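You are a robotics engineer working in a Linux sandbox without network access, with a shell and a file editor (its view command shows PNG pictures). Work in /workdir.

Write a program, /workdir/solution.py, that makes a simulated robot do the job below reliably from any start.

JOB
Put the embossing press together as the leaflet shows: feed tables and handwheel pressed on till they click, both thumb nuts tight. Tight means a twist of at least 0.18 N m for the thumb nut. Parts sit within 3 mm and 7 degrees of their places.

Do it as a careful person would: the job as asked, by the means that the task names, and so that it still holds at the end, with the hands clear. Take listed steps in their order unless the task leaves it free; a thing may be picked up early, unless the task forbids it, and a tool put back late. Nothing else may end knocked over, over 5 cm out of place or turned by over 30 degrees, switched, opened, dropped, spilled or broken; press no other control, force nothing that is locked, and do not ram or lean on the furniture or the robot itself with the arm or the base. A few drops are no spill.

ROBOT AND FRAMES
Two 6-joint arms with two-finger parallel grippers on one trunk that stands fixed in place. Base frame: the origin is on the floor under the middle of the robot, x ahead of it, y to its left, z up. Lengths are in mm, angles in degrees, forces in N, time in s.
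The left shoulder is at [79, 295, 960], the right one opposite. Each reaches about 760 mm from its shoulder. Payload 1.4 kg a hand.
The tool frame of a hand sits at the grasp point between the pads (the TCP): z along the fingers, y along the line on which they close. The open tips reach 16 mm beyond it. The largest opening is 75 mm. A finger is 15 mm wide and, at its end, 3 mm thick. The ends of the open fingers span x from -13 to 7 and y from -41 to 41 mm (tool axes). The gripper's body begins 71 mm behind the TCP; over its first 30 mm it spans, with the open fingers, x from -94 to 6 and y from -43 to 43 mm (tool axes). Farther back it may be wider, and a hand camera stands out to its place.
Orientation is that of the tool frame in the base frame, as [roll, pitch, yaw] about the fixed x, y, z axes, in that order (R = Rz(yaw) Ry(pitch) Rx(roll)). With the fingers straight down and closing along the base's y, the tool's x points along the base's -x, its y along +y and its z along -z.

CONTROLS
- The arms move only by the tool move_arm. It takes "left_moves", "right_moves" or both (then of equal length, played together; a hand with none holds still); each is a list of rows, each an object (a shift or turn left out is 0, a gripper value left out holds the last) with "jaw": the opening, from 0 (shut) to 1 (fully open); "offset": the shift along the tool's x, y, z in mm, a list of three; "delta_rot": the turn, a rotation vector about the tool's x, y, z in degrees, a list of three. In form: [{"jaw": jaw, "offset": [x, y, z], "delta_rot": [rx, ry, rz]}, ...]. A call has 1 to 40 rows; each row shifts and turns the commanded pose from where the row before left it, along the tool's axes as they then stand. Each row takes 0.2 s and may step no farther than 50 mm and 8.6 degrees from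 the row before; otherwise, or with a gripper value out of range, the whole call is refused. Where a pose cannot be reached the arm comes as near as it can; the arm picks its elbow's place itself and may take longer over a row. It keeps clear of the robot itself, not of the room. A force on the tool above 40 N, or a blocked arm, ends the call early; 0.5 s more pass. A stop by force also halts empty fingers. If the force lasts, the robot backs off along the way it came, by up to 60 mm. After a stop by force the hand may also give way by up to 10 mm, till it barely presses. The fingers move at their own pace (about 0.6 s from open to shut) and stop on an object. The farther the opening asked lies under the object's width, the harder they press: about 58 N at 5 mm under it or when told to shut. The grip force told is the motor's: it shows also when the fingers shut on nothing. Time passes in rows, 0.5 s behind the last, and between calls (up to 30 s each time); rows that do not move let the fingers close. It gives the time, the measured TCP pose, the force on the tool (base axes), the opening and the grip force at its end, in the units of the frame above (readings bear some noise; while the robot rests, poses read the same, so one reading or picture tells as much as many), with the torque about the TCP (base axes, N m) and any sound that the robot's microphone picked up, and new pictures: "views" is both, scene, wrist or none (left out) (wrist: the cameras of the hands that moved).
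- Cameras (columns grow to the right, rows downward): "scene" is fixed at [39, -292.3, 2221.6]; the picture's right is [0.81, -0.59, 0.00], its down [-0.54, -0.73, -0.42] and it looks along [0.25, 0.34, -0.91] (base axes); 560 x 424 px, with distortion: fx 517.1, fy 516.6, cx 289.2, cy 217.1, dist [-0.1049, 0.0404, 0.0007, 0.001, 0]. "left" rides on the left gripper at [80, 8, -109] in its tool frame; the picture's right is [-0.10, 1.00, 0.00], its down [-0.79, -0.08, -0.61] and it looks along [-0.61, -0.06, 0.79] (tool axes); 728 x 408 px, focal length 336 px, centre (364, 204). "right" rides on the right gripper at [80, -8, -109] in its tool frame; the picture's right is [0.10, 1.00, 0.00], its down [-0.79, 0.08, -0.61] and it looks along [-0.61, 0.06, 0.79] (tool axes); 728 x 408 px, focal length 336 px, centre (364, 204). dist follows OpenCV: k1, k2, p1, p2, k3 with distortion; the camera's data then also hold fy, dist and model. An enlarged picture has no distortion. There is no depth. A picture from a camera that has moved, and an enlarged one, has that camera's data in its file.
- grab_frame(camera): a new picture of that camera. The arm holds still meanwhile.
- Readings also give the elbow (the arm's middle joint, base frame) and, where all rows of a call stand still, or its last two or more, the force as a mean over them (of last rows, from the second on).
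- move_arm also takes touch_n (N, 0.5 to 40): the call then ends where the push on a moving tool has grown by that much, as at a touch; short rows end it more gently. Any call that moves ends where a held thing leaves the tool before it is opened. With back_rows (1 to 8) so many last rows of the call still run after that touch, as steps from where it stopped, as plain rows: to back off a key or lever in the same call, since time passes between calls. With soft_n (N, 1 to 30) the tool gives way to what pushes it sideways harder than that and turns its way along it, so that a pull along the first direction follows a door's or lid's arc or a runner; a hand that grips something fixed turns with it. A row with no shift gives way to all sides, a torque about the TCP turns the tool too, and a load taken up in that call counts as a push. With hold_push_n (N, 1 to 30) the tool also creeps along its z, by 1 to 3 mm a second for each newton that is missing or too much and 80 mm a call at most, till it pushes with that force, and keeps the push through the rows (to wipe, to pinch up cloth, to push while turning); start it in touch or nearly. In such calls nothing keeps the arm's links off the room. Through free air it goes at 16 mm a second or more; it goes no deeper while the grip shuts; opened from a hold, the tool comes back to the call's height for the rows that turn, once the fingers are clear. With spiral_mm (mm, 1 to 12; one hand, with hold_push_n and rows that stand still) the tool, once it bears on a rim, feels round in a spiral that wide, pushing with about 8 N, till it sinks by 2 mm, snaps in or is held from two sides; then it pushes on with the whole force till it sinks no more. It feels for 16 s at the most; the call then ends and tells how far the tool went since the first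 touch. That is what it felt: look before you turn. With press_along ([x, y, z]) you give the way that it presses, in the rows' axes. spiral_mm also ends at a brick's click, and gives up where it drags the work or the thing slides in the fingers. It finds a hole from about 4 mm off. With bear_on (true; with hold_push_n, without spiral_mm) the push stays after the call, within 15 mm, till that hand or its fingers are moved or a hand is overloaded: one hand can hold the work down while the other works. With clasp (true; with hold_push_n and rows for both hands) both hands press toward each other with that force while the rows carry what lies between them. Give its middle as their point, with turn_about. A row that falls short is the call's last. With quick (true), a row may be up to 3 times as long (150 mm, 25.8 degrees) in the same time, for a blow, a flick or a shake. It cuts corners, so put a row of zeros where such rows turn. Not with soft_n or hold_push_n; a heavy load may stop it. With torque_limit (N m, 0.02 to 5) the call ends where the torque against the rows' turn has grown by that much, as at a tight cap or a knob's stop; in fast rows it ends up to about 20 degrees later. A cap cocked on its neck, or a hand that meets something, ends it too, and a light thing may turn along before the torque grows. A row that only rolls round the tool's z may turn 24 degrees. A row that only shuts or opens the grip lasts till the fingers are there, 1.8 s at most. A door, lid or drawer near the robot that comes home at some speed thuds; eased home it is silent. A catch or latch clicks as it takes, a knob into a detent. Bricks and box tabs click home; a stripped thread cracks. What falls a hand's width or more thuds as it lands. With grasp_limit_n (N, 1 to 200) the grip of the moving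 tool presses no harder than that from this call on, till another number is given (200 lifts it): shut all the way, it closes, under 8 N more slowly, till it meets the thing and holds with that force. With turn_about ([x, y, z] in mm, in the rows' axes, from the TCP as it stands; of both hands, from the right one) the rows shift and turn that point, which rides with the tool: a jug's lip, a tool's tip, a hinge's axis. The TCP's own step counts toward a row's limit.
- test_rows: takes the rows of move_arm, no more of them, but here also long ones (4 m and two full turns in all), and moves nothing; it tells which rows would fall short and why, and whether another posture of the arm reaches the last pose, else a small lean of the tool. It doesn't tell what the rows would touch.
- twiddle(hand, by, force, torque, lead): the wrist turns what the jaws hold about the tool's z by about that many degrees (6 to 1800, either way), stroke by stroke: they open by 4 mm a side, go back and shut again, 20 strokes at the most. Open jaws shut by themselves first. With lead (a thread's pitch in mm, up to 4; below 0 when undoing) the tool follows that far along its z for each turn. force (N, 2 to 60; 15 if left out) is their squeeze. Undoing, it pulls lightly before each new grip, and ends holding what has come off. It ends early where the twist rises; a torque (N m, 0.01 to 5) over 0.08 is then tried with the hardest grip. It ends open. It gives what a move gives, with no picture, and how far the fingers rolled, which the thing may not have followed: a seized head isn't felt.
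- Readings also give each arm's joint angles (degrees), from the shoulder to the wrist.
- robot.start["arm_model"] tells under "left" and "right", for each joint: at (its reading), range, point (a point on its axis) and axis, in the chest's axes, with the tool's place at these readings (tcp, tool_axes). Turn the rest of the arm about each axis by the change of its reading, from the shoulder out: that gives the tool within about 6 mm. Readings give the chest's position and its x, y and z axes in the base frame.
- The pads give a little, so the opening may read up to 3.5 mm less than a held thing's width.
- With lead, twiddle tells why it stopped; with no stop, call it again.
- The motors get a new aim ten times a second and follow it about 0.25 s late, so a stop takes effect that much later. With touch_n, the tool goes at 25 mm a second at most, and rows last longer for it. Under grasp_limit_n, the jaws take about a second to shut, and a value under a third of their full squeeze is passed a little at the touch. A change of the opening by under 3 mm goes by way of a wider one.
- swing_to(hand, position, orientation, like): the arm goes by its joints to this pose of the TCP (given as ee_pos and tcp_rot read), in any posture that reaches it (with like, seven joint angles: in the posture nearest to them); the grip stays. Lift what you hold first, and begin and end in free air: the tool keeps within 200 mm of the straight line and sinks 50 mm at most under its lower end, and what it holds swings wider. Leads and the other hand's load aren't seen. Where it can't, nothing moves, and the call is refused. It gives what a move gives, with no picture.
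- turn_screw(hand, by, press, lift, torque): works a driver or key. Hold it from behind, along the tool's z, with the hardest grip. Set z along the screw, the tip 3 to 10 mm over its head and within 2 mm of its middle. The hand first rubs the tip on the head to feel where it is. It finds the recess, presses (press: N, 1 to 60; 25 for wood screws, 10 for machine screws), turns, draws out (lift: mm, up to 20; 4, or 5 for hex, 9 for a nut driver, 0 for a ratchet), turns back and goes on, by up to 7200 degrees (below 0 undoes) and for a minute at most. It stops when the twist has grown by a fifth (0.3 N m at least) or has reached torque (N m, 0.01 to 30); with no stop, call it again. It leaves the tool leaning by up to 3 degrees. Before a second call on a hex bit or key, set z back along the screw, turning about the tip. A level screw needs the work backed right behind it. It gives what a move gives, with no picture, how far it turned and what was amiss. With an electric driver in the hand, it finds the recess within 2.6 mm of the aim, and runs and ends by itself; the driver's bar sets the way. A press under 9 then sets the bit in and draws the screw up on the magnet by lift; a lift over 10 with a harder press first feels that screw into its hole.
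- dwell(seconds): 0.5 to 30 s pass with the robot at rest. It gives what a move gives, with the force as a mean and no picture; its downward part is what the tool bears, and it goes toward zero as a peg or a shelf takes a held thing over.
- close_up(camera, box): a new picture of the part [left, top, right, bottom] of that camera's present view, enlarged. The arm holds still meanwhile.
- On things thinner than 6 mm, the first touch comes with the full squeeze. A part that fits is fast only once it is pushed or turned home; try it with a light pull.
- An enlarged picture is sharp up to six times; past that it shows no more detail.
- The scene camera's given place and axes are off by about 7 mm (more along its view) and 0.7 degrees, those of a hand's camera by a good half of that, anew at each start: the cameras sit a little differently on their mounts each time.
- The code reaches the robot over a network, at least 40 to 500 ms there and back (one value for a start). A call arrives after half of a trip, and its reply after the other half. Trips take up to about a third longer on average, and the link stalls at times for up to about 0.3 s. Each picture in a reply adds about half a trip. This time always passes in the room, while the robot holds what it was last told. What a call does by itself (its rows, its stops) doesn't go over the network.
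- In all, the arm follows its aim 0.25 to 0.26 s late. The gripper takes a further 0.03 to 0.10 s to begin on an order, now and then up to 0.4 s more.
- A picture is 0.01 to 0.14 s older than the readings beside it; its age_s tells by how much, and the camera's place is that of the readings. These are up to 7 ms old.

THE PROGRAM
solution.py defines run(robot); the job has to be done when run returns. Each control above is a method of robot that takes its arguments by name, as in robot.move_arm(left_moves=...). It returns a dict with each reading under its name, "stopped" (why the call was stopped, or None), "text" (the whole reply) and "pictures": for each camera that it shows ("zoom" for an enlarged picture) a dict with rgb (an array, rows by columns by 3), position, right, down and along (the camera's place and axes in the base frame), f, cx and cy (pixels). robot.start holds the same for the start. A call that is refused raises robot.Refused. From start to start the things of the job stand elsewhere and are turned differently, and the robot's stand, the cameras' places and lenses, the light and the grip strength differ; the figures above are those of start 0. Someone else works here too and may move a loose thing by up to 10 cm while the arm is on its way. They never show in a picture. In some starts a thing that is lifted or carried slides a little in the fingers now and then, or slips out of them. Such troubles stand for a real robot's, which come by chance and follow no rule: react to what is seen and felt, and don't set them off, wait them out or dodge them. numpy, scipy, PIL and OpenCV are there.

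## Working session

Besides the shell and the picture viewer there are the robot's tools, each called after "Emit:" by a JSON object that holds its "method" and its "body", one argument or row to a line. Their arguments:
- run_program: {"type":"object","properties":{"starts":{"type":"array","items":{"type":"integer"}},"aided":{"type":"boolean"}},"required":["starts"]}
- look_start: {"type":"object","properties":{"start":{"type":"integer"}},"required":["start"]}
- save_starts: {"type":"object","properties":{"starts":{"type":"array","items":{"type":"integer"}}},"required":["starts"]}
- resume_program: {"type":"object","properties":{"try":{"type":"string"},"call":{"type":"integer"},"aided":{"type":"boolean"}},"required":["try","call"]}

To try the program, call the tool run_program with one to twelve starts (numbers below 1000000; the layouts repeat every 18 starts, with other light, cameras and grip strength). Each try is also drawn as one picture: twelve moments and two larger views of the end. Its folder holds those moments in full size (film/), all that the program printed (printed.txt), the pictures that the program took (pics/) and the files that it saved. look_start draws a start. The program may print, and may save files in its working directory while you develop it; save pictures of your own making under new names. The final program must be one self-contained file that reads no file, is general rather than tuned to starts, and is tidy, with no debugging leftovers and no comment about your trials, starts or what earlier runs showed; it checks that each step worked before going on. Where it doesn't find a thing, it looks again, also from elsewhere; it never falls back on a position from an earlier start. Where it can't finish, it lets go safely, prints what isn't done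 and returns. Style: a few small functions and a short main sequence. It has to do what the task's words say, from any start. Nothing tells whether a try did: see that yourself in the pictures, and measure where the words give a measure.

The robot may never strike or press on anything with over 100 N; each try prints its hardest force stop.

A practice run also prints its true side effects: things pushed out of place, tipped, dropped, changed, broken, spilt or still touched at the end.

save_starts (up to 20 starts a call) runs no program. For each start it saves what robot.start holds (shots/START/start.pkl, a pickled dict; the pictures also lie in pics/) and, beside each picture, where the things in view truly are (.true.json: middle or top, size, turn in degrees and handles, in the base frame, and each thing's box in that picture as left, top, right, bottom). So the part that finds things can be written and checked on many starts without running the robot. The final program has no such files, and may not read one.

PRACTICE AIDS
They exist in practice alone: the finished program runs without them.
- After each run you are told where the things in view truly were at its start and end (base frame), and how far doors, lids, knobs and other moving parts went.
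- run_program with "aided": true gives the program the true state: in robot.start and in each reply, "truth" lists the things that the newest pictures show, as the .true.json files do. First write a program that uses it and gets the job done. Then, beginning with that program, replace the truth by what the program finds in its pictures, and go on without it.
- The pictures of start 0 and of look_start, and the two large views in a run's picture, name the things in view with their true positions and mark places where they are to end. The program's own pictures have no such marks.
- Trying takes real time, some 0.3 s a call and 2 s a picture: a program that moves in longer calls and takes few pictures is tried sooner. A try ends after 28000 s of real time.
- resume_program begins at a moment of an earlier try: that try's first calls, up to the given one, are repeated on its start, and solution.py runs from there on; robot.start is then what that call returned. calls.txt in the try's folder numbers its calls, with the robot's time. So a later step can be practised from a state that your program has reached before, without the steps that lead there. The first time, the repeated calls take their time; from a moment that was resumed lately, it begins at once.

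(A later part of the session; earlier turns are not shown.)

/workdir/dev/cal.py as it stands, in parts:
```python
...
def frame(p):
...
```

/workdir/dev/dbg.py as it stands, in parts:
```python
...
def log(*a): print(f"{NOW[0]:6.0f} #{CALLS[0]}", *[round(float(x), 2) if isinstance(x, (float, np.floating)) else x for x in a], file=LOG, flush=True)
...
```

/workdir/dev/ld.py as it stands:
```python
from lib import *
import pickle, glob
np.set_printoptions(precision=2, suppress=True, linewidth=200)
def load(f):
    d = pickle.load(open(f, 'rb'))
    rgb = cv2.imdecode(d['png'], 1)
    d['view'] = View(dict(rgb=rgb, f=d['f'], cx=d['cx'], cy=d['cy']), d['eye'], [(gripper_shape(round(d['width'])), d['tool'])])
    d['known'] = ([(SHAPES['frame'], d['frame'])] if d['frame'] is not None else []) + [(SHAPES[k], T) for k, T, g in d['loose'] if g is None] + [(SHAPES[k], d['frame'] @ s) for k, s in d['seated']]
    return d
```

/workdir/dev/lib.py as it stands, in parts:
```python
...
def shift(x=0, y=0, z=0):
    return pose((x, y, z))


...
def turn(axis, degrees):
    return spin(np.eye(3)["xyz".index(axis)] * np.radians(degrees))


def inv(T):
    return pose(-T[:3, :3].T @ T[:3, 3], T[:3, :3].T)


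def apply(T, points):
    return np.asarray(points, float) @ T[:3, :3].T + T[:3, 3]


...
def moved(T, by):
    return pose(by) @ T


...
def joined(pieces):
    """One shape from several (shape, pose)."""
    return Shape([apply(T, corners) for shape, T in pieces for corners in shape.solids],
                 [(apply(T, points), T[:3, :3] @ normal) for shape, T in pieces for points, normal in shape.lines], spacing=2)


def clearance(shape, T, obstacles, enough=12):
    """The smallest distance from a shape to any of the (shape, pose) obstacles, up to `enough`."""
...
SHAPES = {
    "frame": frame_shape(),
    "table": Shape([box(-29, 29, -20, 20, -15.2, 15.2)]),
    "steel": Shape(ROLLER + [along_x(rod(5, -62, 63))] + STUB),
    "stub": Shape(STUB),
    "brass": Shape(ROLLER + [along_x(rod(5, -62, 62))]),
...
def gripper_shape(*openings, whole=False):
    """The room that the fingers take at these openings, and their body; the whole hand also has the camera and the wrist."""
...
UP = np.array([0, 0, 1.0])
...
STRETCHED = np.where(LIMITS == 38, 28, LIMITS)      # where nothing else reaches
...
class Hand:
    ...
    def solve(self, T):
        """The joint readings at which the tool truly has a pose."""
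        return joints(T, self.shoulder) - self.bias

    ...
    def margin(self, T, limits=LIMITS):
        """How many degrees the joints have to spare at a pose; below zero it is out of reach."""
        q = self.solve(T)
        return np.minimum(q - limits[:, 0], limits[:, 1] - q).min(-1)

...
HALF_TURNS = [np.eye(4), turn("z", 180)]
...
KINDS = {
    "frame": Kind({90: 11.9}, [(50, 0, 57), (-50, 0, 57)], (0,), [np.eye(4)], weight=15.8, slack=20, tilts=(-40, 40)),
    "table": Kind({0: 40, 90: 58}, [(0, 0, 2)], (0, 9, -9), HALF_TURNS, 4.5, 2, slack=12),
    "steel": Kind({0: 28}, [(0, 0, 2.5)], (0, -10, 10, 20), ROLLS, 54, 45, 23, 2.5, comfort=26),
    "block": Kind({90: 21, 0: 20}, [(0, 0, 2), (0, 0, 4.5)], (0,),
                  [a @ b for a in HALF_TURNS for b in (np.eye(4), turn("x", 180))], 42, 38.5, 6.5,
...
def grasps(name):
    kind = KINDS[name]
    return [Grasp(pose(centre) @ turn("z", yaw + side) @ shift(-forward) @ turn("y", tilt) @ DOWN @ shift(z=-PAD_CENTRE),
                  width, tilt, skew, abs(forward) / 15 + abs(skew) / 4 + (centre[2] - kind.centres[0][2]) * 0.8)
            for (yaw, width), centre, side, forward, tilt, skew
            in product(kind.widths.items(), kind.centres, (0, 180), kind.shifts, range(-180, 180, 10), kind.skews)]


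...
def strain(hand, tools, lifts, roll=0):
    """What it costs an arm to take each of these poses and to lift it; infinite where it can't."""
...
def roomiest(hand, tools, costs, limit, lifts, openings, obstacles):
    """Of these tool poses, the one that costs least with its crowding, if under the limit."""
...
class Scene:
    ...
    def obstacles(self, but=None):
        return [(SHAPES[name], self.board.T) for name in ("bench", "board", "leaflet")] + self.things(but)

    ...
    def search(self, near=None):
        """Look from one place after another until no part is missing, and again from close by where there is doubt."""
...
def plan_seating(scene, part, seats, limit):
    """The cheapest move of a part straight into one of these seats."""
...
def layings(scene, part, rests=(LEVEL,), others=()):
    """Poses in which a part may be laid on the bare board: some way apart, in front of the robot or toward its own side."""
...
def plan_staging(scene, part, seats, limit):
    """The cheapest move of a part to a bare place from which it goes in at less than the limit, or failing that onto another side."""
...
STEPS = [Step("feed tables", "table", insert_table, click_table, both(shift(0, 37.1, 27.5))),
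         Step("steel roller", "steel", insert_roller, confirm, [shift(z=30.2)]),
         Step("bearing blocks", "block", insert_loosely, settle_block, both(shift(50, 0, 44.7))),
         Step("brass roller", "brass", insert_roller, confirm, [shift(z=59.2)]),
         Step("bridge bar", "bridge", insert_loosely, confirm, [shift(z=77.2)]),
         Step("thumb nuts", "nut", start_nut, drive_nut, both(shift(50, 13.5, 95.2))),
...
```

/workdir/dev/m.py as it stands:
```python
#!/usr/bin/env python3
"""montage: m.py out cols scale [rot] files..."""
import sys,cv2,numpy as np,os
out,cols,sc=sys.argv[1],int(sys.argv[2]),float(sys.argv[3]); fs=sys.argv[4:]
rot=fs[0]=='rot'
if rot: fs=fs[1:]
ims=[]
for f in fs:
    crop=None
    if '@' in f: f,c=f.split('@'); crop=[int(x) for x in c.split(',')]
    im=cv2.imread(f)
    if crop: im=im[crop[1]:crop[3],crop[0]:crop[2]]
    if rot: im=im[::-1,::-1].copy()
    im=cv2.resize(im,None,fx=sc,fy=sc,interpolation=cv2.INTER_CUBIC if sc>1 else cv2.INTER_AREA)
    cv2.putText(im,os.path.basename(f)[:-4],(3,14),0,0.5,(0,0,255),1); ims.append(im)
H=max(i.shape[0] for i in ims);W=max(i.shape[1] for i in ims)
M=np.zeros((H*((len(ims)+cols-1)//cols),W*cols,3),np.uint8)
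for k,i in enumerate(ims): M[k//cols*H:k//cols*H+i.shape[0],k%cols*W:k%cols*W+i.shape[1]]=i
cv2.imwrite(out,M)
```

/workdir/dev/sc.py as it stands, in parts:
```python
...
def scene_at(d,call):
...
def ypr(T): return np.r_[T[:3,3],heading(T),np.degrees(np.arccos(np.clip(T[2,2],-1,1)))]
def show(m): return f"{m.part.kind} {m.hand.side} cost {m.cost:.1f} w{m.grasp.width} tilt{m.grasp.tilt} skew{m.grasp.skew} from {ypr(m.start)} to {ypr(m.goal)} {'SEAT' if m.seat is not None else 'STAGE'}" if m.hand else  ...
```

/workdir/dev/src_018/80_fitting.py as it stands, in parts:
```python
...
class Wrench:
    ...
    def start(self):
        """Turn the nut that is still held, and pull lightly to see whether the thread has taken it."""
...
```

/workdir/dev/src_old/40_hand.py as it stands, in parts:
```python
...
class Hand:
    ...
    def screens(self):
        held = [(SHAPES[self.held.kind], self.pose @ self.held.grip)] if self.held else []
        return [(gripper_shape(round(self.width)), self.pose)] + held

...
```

```bash
cd /workdir/dev; cat > v7.py <<'E'
from sc import *
import time
S=scene_at('025_start286',372); b=[p for p in S.loose if p.kind=='bridge'][0]; print(ypr(b.T),ypr(S.frame.T))
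K=KINDS['bridge']; h=S.hands[1]
for dx in (0,10):
  T0=moved(b.T,[dx,0,0]); out=[]
  for g in grasps('bridge'):
    for s in T0@np.array(K.stances):
        P=s@g.take; lean=np.degrees(np.arccos(-P[2,2]))
        m=[round(float(h.margin(moved(P,UP*l),STRETCHED)),1) for l in (0,18,42)]
        if min(m)>-8 and lean<75: out.append((g.tilt,g.skew,m,np.round(h.solve(P)).tolist(),round(float(clearance(gripper_shape(g.width,g.opening,whole=True),P,S.obstacles(b),7)),1)))
  print(dx); [print(o) for o in out[::2]]
S=scene_at('025_start275',648); w=[p for p in S.loose if p.kind=='wheel'][0]; S.loose=[w]; w.T=moved(w.T,[0,-60,0]); seat=STEPS[6].seats[0]
for yaw in (105,120,135,140,-105,-110,-45):
    row=[]
    for x,y in product((325,340,355,370),(-60,60)):
        S.frame.T=shift(x,y,767)@turn('z',yaw); row.append(f"{plan_seating(S,w,[seat],np.inf).cost:5.1f}")
    print(yaw,*row)
E
time python3 v7.py
```

```text
Traceback (most recent call last):
  File "/workdir/dev/v7.py", line 3, in <module>
    S=scene_at('025_start286',372); b=[p for p in S.loose if p.kind=='bridge'][0]; print(ypr(b.T),ypr(S.frame.T))
                                      ~~~~~~~~~~~~~~~~~~~~~~~~~~~~~~~~~~~~~~~~^^^
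IndexError: list index out of range

real	0m0.904s
user	0m1.282s
sys	0m0.084s
```

```bash
cd /workdir; for s in 285 287; do grep -B48 -m1 "does not go in" runs/025_start$s/log.txt | grep "gauge\|height\|PICK" | cut -c1-170 | awk '!seen[$0]++' | head -16; echo; done; grep -B14 -m1 "held up" runs/025_start286/log.txt | cut -c1-170; grep -h "PICK block.*SEAT\|height\|SEATED" runs/025_start28[57]/log.txt | grep -A3 "PICK block" | cut -c1-150
```

```text
   442 #262     height 35.88
   444 #263     height 14.32
   450 #267   gauge block grip moved [ 0.1 -0.1 -0.1  0.1  0.  -0.1] in seat axes [ 0.2  0.8 44.8  0.1 -0.2 -0.2] relerr[ 1.3  1.3 -2.5] w 20.7
   452 #268     height 32.5
   455 #269     height 12.46
   459 #272   gauge block grip moved [ 0. -0. -0.  0.  0.  0.] in seat axes [-0.2  0.2 46.4  0.2 -0.1 -0.1] relerr[ 1.3  1.6 -2.9] w 20.7
   462 #273     height 33.16
   464 #274     height 13.08
   472 #279   gauge block grip moved [-0.1  0.1  0.2 -0.2 -0.1 -0.1] in seat axes [ 0.2 -0.2 43.  -0.1  0.2  0.2] relerr[ 1.5  2.6 -2.3] w 20.7
   474 #280     height 35.85
   477 #281     height 10.58
   485 #286   gauge block grip moved [ 0.2 -0.1 -0.3 -0.3 -0.1  0. ] in seat axes [ 0.3 -3.4 43.9 -0.   0.3  0.3] relerr[ 0.9  2.1 -2.4] w 20.7
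   487 #288   gauge block grip moved [-0.   0.3  0.  -0.1  0.2  1.3] in seat axes [ 0.4 -2.4 44.6 -0.1  0.7 -1.4] relerr[ 1.3  1.7 -2.7] w 20.7
   490 #289     height 40.4
   497 #294   gauge block grip moved [-0.5  0.   0.7 -0.2  0.   0.2] in seat axes [-0.4  2.8 44.1 -0.2  0.2 -0.1] relerr[ 0.7  3.4 -3.1] w 20.7
   499 #295     height 31.53

   473 #311   gauge block grip moved [-0.1  0.1  0.2 -0.5  0.1 -0.2] in seat axes [ 0.4 -0.8 45.9  0.2  0.2  0.3] relerr[-0.2  0.2 -1.5] w 20.1
   476 #312     height 35.29
   478 #313     height 12.16
   484 #317   gauge block grip moved [ 0.   0.  -0.  -0.3  0.2 -0.3] in seat axes [ 0.2  2.  45.7  0.1 -0.2  0.3] relerr[-0.4  0.2 -1.8] w 20.1
   486 #318     height 31.73
   489 #319     height 14.65
   496 #324   gauge block grip moved [ 0.   0.  -0.  -0.3  0.3 -0.3] in seat axes [-0.8 -0.1 43.2 -0.4 -0.1  0.3] relerr[-0.7  0.2 -1.2] w 20.1
   498 #325     height 33.07
   500 #326     height 18.41
   506 #330   gauge block grip moved [ 0.   0.  -0.1 -0.2 -0.4  0.4] in seat axes [ 0.3  0.4 45.6  0.5  0.3 -0. ] relerr[-0.3  0.1 -1.9] w 20.1
   509 #331     height 35.73
   511 #332     height 14.81
   517 #336   gauge block grip moved [ 0.1 -0.  -0.1 -0.2  0.3 -0.5] in seat axes [ 0.7 -3.  45.3 -0.4  0.   0.1] relerr[-0.7  0.2 -1.2] w 20.1
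   519 #337     height 37.7
   522 #338     height 36.14
   528 #343   gauge block grip moved [-0.1  0.   0.2  0.   0.   0.2] in seat axes [-0.5  2.6 45.1  0.   0.1 -0. ] relerr[-0.4  0.1 -1.4] w 20.1

   281 #212 recognise block [ 472.7 -163.2  774.3] -> 0.69 259 [ 472.9 -163.6  774.5  175.7    1.4] true[454.0, -179.0, 775.0] y173.0 t0 err[18.9 15.4 -0.5] o082_r_block 
   284 #213     land right [ 0.3  0.5  0.7 -0.1 -0.1 -0.3]
   285 #214    held width 20.6 grip [-1.1  0.  -0.3  0.   0.   0. ] q [ 10.9  41.1  95.1  39.9 -27.2 -75.8]
   293 #219 locate frame 18 0.71 734 moved [ 3.4 -0.2  0.4 -0.4  0.6 -0. ] true[477.0, 99.0, 814.0] y-105.0 t0 err[ 9.  15.1  2.3] o083_l_frame 0.4s
   298 #222     land right [-0.4 -0.4 -2.9  0.   0.3  0. ]
   298 #223 locate frame 18 0.69 986 moved [ 3.2  0.5  0.8 -0.1  0.1 -0.3] true[477.0, 99.0, 814.0] y-105.0 t0 err[12.2 15.6  3.1] o084_l_frame 0.4s
   298 #223   gauge block grip moved [ 0.1  0.2  0.4 -0.5 -0.2 -0.4] in seat axes [ 0.6 -2.4 56.7  0.6  0.4  0.9] relerr[-1.2  0.3 -1.9] w 20.6
   303 #226     land right [-0.5  0.5 -1.3  0.   0.1  0.1]
   303 #227 locate frame 5 0.67 962 moved [ 2.   2.9  2.5  0.3 -0.1  0.1] true[477.0, 99.0, 814.0] y-105.0 t0 err[14.2 18.5  5.7] o085_l_frame 0.2s
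   303 #227   gauge block grip moved [ 0.1  0.  -0.1  0.  -0.4 -0. ] in seat axes [ 3.2 -0.9 43.6  0.4 -0.4 -0.2] relerr[-1.1  0.1 -2. ] w 20.7
   308 #230     land right [-0.3  1.3  3.8  0.4 -0.4 -0.1]
   308 #231 locate frame 5 0.67 996 moved [ 2.5  3.2  0.3 -0.1  0.1  0.2] true[477.0, 99.0, 814.0] y-105.0 t0 err[16.6 21.7  6. ] o086_l_frame 0.2s
   308 #231   gauge block grip moved [-1.8 -0.   2.3 -0.4 -0.5  0.1] in seat axes [ 5.2  1.1 39.1  0.3  0.1  0. ] relerr[-0.4  2.8 -3.5] w 20.7
   314 #234     land right [ 8.7  8.1 17.4  1.8 -1.7  0.1]
   314 #234 TROUBLE the right hand is held up | land < hover < peck < insert_loosely < install < watched
   388 #231 PICK block right cost 5.6 w21 tilt-20 skew0 from [ 346.7 -148.   775.4  -70.4    1.6] to [430.1 -72.5 815.1 -58.9   1.7] SEAT
   426 #253     height 33.99
   428 #254     height 11.53
   428 #254     height 11.53
--
   541 #319 PICK block right cost 3.4 w21 tilt-10 skew0 from [ 400.8 -267.3  775.2   76.2    0. ] to [430.9 -72.1 812.7 121.2   1.4] SEAT
   573 #338     height 34.02
   576 #339     height 8.05
   576 #339     height 8.05
--
   627 #362 PICK block right cost 3.4 w21 tilt-10 skew0 from [ 355.6 -202.2  775.2  -59.     0. ] to [ 485.4 -160.3  810.7  -59.     1.3] SEAT
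   665 #384     height 34.63
   667 #385     height 7.86
   667 #385     height 7.86
--
   359 #244 PICK block right cost 3.9 w21 tilt-10 skew0 from [ 494.  -352.2  769.5    1.3   28.4] to [358.  -42.6 812.  135.5   0.8] SEAT
   405 #268     height 33.31
   407 #269     height 8.59
   407 #269     height 8.59
--
   428 #284 PICK block right cost 9.1 w21 tilt-30 skew0 from [487.4  46.6 774.4  77.6   1.8] to [ 430.6 -110.5  813.6  134.8    0.4] SEAT
   463 #305     height 32.68
   465 #306     height 10.95
   465 #306     height 10.95
--
   568 #367 PICK block right cost 3.0 w21 tilt0 skew0 from [329.5  40.2 774.2 134.5   0. ] to [ 429.6 -113.   810.5  134.9    0.2] SEAT
   600 #388     height 35.14
   602 #389     height 7.22
   602 #389     height 7.22
```

```bash
cd /workdir/dev; sed -i "s/scene_at('025_start286',372)/scene_at('025_start286',362)/" v7.py; time python3 v7.py
```

```text
[ 637.92 -121.73  778.22   92.26    5.1 ] [ 482.2   113.29  767.34 -101.98    0.61]
0
(-70, -20, [30.1, 30.1, 30.1], [3.0, 65.0, 73.0, -2.0, -58.0, -45.0], -39.7)
(-50, -20, [29.3, 28.4, 26.5], [8.0, 65.0, 57.0, 30.0, -40.0, -57.0], 5.5)
(20, -20, [3.1, 3.1, 3.1], [8.0, 73.0, 39.0, 59.0, -14.0, 115.0], -8.6)
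(40, -20, [3.5, 3.5, 3.5], [4.0, 69.0, 59.0, 35.0, -33.0, 114.0], -8.2)
(60, -20, [-2.9, -2.9, -2.9], [1.0, 73.0, 66.0, 12.0, -52.0, 121.0], -34.7)
(-60, -20, [38.4, 38.2, 37.2], [5.0, 64.0, 66.0, 15.0, -49.0, -53.0], -15.1)
(-40, -20, [15.7, 13.7, 9.9], [10.0, 70.0, 44.0, 45.0, -31.0, -58.0], 5.6)
(30, -20, [3.9, 3.9, 3.9], [6.0, 69.0, 52.0, 46.0, -24.0, 114.0], -7.5)
(50, -20, [1.6, 1.6, 1.6], [2.0, 70.0, 64.0, 24.0, -43.0, 116.0], -17.5)
10
(-70, -20, [30.0, 30.0, 30.0], [3.0, 67.0, 68.0, 0.0, -58.0, -46.0], -39.7)
(-50, -20, [22.8, 21.7, 19.5], [8.0, 68.0, 51.0, 34.0, -40.0, -57.0], 5.5)
(30, -20, [4.0, 4.0, 4.0], [6.0, 73.0, 44.0, 50.0, -24.0, 114.0], -6.8)
(50, -20, [1.6, 1.6, 1.6], [2.0, 73.0, 58.0, 27.0, -43.0, 116.0], -17.5)
(-70, -20, [30.0, 30.0, 30.0], [3.0, 67.0, 68.0, 0.0, -58.0, -46.0], -39.7)
(-50, -20, [22.8, 21.7, 19.5], [8.0, 68.0, 51.0, 34.0, -40.0, -57.0], 5.5)
(30, -20, [4.0, 4.0, 4.0], [6.0, 73.0, 44.0, 50.0, -24.0, 114.0], -6.8)
(50, -20, [1.6, 1.6, 1.6], [2.0, 73.0, 58.0, 27.0, -43.0, 116.0], -17.5)
105   0.8   4.1   0.8   4.1   0.8   4.2   0.9   4.5
120   0.9   4.2   0.9   3.9   0.9   3.9   0.9   3.9
135   5.8   inf   6.4   2.5   1.0   2.6   1.0   3.3
140   5.3   inf   5.8   inf   2.6   1.2   1.0   1.7
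-105   7.6   7.6   7.6   7.6   7.6   7.6   7.5   7.6
-110   7.7   7.6   7.6   7.6   7.6   7.6   7.6   7.6
-45   0.9   1.0   0.9   1.0   0.9   1.0   0.9   1.0
real	0m11.383s
user	0m11.924s
sys	0m0.100s
```

```bash
cd /workdir/dev; cat > v8.py <<'E'
# block sightings: scores of the level and the cocked hypothesis against the truth
from sc import *
rows=[]
for d in sorted(glob.glob('/workdir/runs/02[345]_start*')):
    L=open(d+'/log.txt').read().splitlines()
    for l in L:
        if 'sight block' not in l: continue
        D=load(d+'/'+re.search(r'o\d+_s_block',l)[0]+'.pkl'); V=D['view']; F=D['frame']; T=D['items'][0]
        loc=inv(F)@T; side=np.sign(loc[0,3])
        tf=D['truth']['frame'][0]['centre']; c=np.array(tf)+F[:3,0]*50*side
        t=min(D['truth']['block'],key=lambda t:np.linalg.norm(np.array(t['centre'])-c))
        press=joined([(SHAPES['frame'],np.eye(4))]+[(SHAPES[k],s) for k,s in D['seated']])
        rows.append((d[-3:],l.split()[1],V,F,side,t,press,np.degrees(abs(T[:3,0]@F[:3,2]))))
pickle.dump([(a,b,V.rgb,V.f,V.centre,V.eye,V.screens[0][1],F,side,t,[ (k,s) for k,s in ()],sl) for a,b,V,F,side,t,p,sl in rows],open('/tmp/bl.pkl','wb'))
for a,b,V,F,side,t,press,sl in rows:
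    cocked=t['centre'][2]>=813.5 or t['tilt'] not in (0,180)
    if (sl>5)!=cocked or a in('273',): print(a,b,side,t['centre'][2],t['tilt'],round(sl,1),'f',round(V.f),'dist',round(np.linalg.norm(V.eye[:3,3]-apply(F,(50*side,0,45)))),'eye',apply(inv(F),V.eye[:3,3]).round())
print(len(rows),sum(r[7]>5 for r in rows),{(r[4],r[5]['tilt'],r[5]['centre'][2]) for r in rows})
E
time python3 v8.py; python3 m.py /tmp/a.png 2 1 ../runs/025_start273/o094_s_block.jpg ../runs/025_start273/o096_s_block.jpg ../runs/025_start273/o098_s_block.jpg ../runs/024_start265/o101_s_block.jpg
```

```text
229 #290 1.0 812.0 2 0.0 f 521 dist 179 eye [ 57. -83. 203.]
229 #291 1.0 812.0 2 0.3 f 520 dist 179 eye [ 57. -83. 203.]
230 #300 1.0 812.0 1 0.4 f 519 dist 167 eye [ 56. -76. 194.]
230 #301 1.0 812.0 1 0.4 f 517 dist 167 eye [ 56. -76. 194.]
233 #290 -1.0 812.0 0 7.6 f 485 dist 169 eye [-59. -97. 183.]
237 #287 -1.0 815.0 5 0.6 f 539 dist 161 eye [ -39. -112.  159.]
237 #288 -1.0 815.0 5 0.4 f 541 dist 161 eye [ -39. -112.  159.]
241 #257 1.0 812.0 0 7.6 f 479 dist 168 eye [ 60.  79. 194.]
254 #242 1.0 812.0 2 0.0 f 527 dist 169 eye [ 53. -96. 184.]
254 #243 1.0 812.0 2 0.2 f 523 dist 169 eye [ 53. -96. 184.]
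254 #305 -1.0 812.0 1 0.0 f 552 dist 162 eye [-47. -93. 177.]
254 #306 -1.0 812.0 1 0.1 f 552 dist 162 eye [-47. -93. 177.]
261 #283 -1.0 812.0 1 0.1 f 544 dist 170 eye [ -44. -101.  182.]
261 #284 -1.0 812.0 1 0.1 f 543 dist 170 eye [ -44. -101.  182.]
265 #297 1.0 812.0 1 0.4 f 554 dist 187 eye [ 55. -81. 213.]
265 #298 1.0 812.0 1 0.3 f 554 dist 187 eye [ 55. -81. 213.]
265 #348 -1.0 812.0 3 0.0 f 465 dist 167 eye [-59. -79. 192.]
265 #353 -1.0 812.0 3 0.2 f 543 dist 257 eye [-159.   35.  275.]
266 #299 -1.0 812.0 0 7.0 f 484 dist 181 eye [-58. -83. 205.]
266 #305 -1.0 812.0 0 7.1 f 489 dist 178 eye [-58. -81. 203.]
267 #234 1.0 812.0 1 0.1 f 530 dist 175 eye [  60. -101.  187.]
267 #235 1.0 812.0 1 0.0 f 525 dist 175 eye [  60. -101.  187.]
267 #295 -1.0 812.0 1 0.1 f 546 dist 172 eye [ -42. -102.  183.]
267 #296 -1.0 812.0 1 0.1 f 549 dist 172 eye [ -42. -101.  183.]
273 #265 1.0 812.0 0 0.1 f 517 dist 170 eye [ 54. -80. 195.]
273 #266 1.0 812.0 0 0.1 f 518 dist 170 eye [ 54. -80. 195.]
273 #311 -1.0 814.0 8 0.5 f 531 dist 168 eye [-43. -77. 194.]
273 #312 -1.0 814.0 8 7.7 f 535 dist 168 eye [-43. -77. 194.]
273 #316 -1.0 814.0 8 7.6 f 578 dist 257 eye [ 52. -55. 274.]
275 #296 1.0 812.0 2 0.2 f 494 dist 163 eye [ 56.  92. 180.]
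275 #344 -1.0 812.0 1 1.1 f 533 dist 176 eye [-60.  96. 192.]
275 #345 -1.0 812.0 1 1.5 f 531 dist 176 eye [-60.  96. 193.]
280 #217 1.0 812.0 1 0.3 f 480 dist 169 eye [ 59.  78. 195.]
280 #218 1.0 812.0 1 0.3 f 477 dist 169 eye [ 59.  78. 195.]
281 #343 -1.0 812.0 3 0.5 f 482 dist 166 eye [-59. -55. 202.]
281 #344 -1.0 812.0 3 0.3 f 480 dist 167 eye [-59. -55. 202.]
196 60 {(np.float64(-1.0), 5, 815.0), (np.float64(-1.0), 8, 815.0), (np.float64(-1.0), 1, 812.0), (np.float64(1.0), 7, 815.0), (np.float64(-1.0), 3, 812.0), (np.float64(1.0), 8, 815.0), (np.float64(-1.0), 6, 815.0), (np.float64(-1.0), 7, 814.0), (np.float64(1.0), 8, 814.0), (np.float64(-1.0), 8, 814.0), (np.float64(1.0), 1, 812.0), (np.float64(1.0), 2, 812.0), (np.float64(1.0), 6, 815.0), (np.float64(-1.0), 4, 815.0), (np.float64(1.0), 0, 812.0), (np.float64(-1.0), 0, 812.0), (np.float64(-1.0), 7, 815.0), (np.float64(1.0), 5, 815.0)}
real	0m29.517s
user	0m56.184s
sys	0m1.309s
```

View /tmp/a.png

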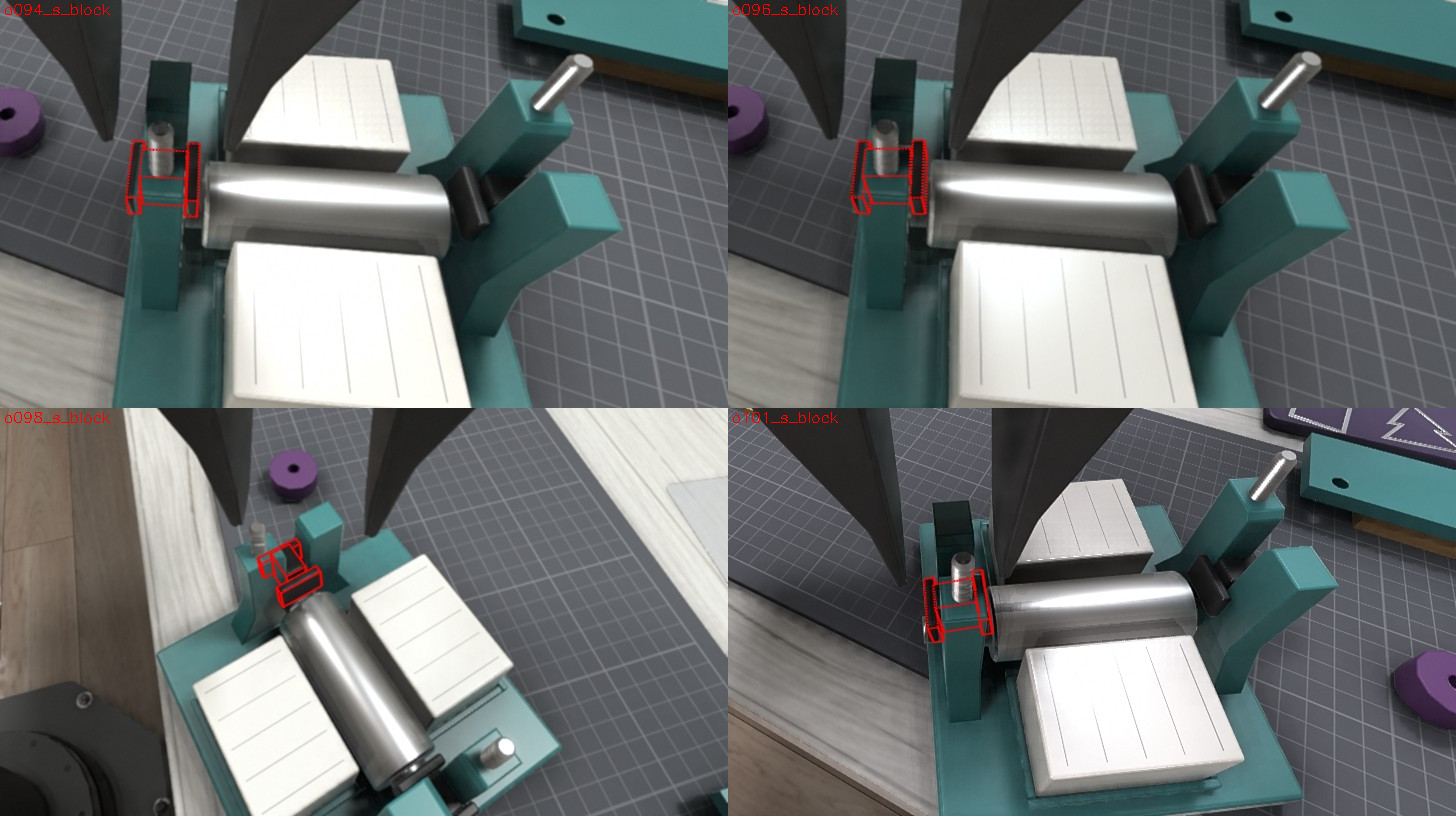

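```bash
cd /workdir/dev; cat > v9.py <<'E'
from sc import *
import time
S=scene_at('025_start286',362); b=[p for p in S.loose if p.kind=='bridge'][0]; seats=STEPS[4].seats; h=S.hands[1]; start=b.T
print([ (p.kind,p.T[:2,3].round()) for p in S.loose],[T[:2,3] for _,T in S.rests])
print(show(plan_staging(S,b,seats,18)))
g=[g for g in grasps('bridge') if g.tilt in(-50,-40) and g.skew==-20]
for b.T in layings(S,b):
    on=plan_seating(S,b,seats,18).cost; out=[]
    for x in g:
        for st in HALF_TURNS:
            P=b.T@st@x.T; c=strain(h,P[None],[0*UP,30*UP])[0]
            if c<np.inf: out.append((x.tilt,round(float(c),1),round(float(clearance(gripper_shape(x.width,x.width+7,whole=True),P,S.obstacles(b),7)),1)))
    print(ypr(b.T),round(on,1),sorted(set(out)))
b.T=start
for x in g:
    P=np.array([start@st@x.take for st in HALF_TURNS]); c=strain(h,P,[0*UP,18*UP,42*UP]); print(x.tilt,c,roomiest(h,P,c,np.inf,[0*UP,18*UP,42*UP],(x.width,x.opening),S.obstacles(b)))
E
python3 v9.py
```

```text
[('brass', array([481., 113.])), ('bridge', array([ 638., -122.])), ('nut', array([521., -67.])), ('nut', array([ 589., -307.])), ('wheel', array([ 561., -178.]))] []
none
[ 625.25    8.22  776.83 -101.98    0.  ] inf []
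[ 480.45 -175.42  776.83 -101.98    0.  ] inf [(-50, 3.4, 6.3), (-40, 2.3, 5.9)]
[ 606.65  -58.82  776.83 -101.98    0.  ] inf [(-50, 3.6, -11.7)]
[ 657.35 -188.39  776.83 -101.98    0.  ] inf []
[ 621.88   74.14  776.83 -101.98    0.  ] inf []
[ 653.97 -122.48  776.83 -101.98    0.  ] inf []
[627.5  -35.72 776.83 -56.98   0.  ] inf []
[ 481.58 -197.39  776.83  -56.98    0.  ] inf [(-50, 3.5, 5.2), (-40, 2.3, 6.2)]
[ 652.85 -100.51  776.83  -56.98    0.  ] inf []
[ 477.08 -109.51  776.83  -56.98    0.  ] inf [(-50, 3.6, 6.1), (-40, 2.4, 6.0)]
[455.7  307.95 776.83 -56.98   0.  ] 0.5 []
[ 656.22 -166.42  776.83  -56.98    0.  ] inf []
[ 647.22    9.35  776.83 -146.98    0.  ] inf [(-50, 3.2, -6.6)]
[ 479.33 -153.45  776.83 -146.98    0.  ] inf [(-50, 3.2, 7.0), (-40, 2.1, 7.0)]
[ 455.7   307.95  776.83 -146.98    0.  ] 0.4 []
[ 650.6   -56.57  776.83 -146.98    0.  ] inf [(-50, 3.2, 7.0), (-40, 3.7, 7.0)]
[ 544.71  290.47  776.83 -146.98    0.  ] 9.5 []
[ 564.96 -105.01  776.83 -146.98    0.  ] inf [(-50, 3.2, 1.2), (-40, 2.0, 5.1)]
[457.95 264.   776.83 -11.98   0.  ] 0.3 []
[ 652.85 -100.51  776.83  -11.98    0.  ] inf [(-50, 3.2, -5.2), (-40, 4.8, 7.0)]
[647.22   9.35 776.83 -11.98   0.  ] inf []
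[ 477.08 -109.51  776.83  -11.98    0.  ] inf [(-50, 3.2, 7.0), (-40, 2.1, 7.0)]
[546.96 246.53 776.83 -11.98   0.  ] inf []
[560.46 -17.12 776.83 -11.98   0.  ] inf [(-50, 3.2, 7.0), (-40, 2.1, 7.0)]
-50 [3.7 inf] (np.float64(4.060784002021967), np.int64(0))
-40 [6.61  inf] (np.float64(6.906481369350563), np.int64(0))
-50 [inf 3.7] (np.float64(4.060784002021967), np.int64(1))
-40 [ inf 6.61] (np.float64(6.906481369350627), np.int64(1))
```

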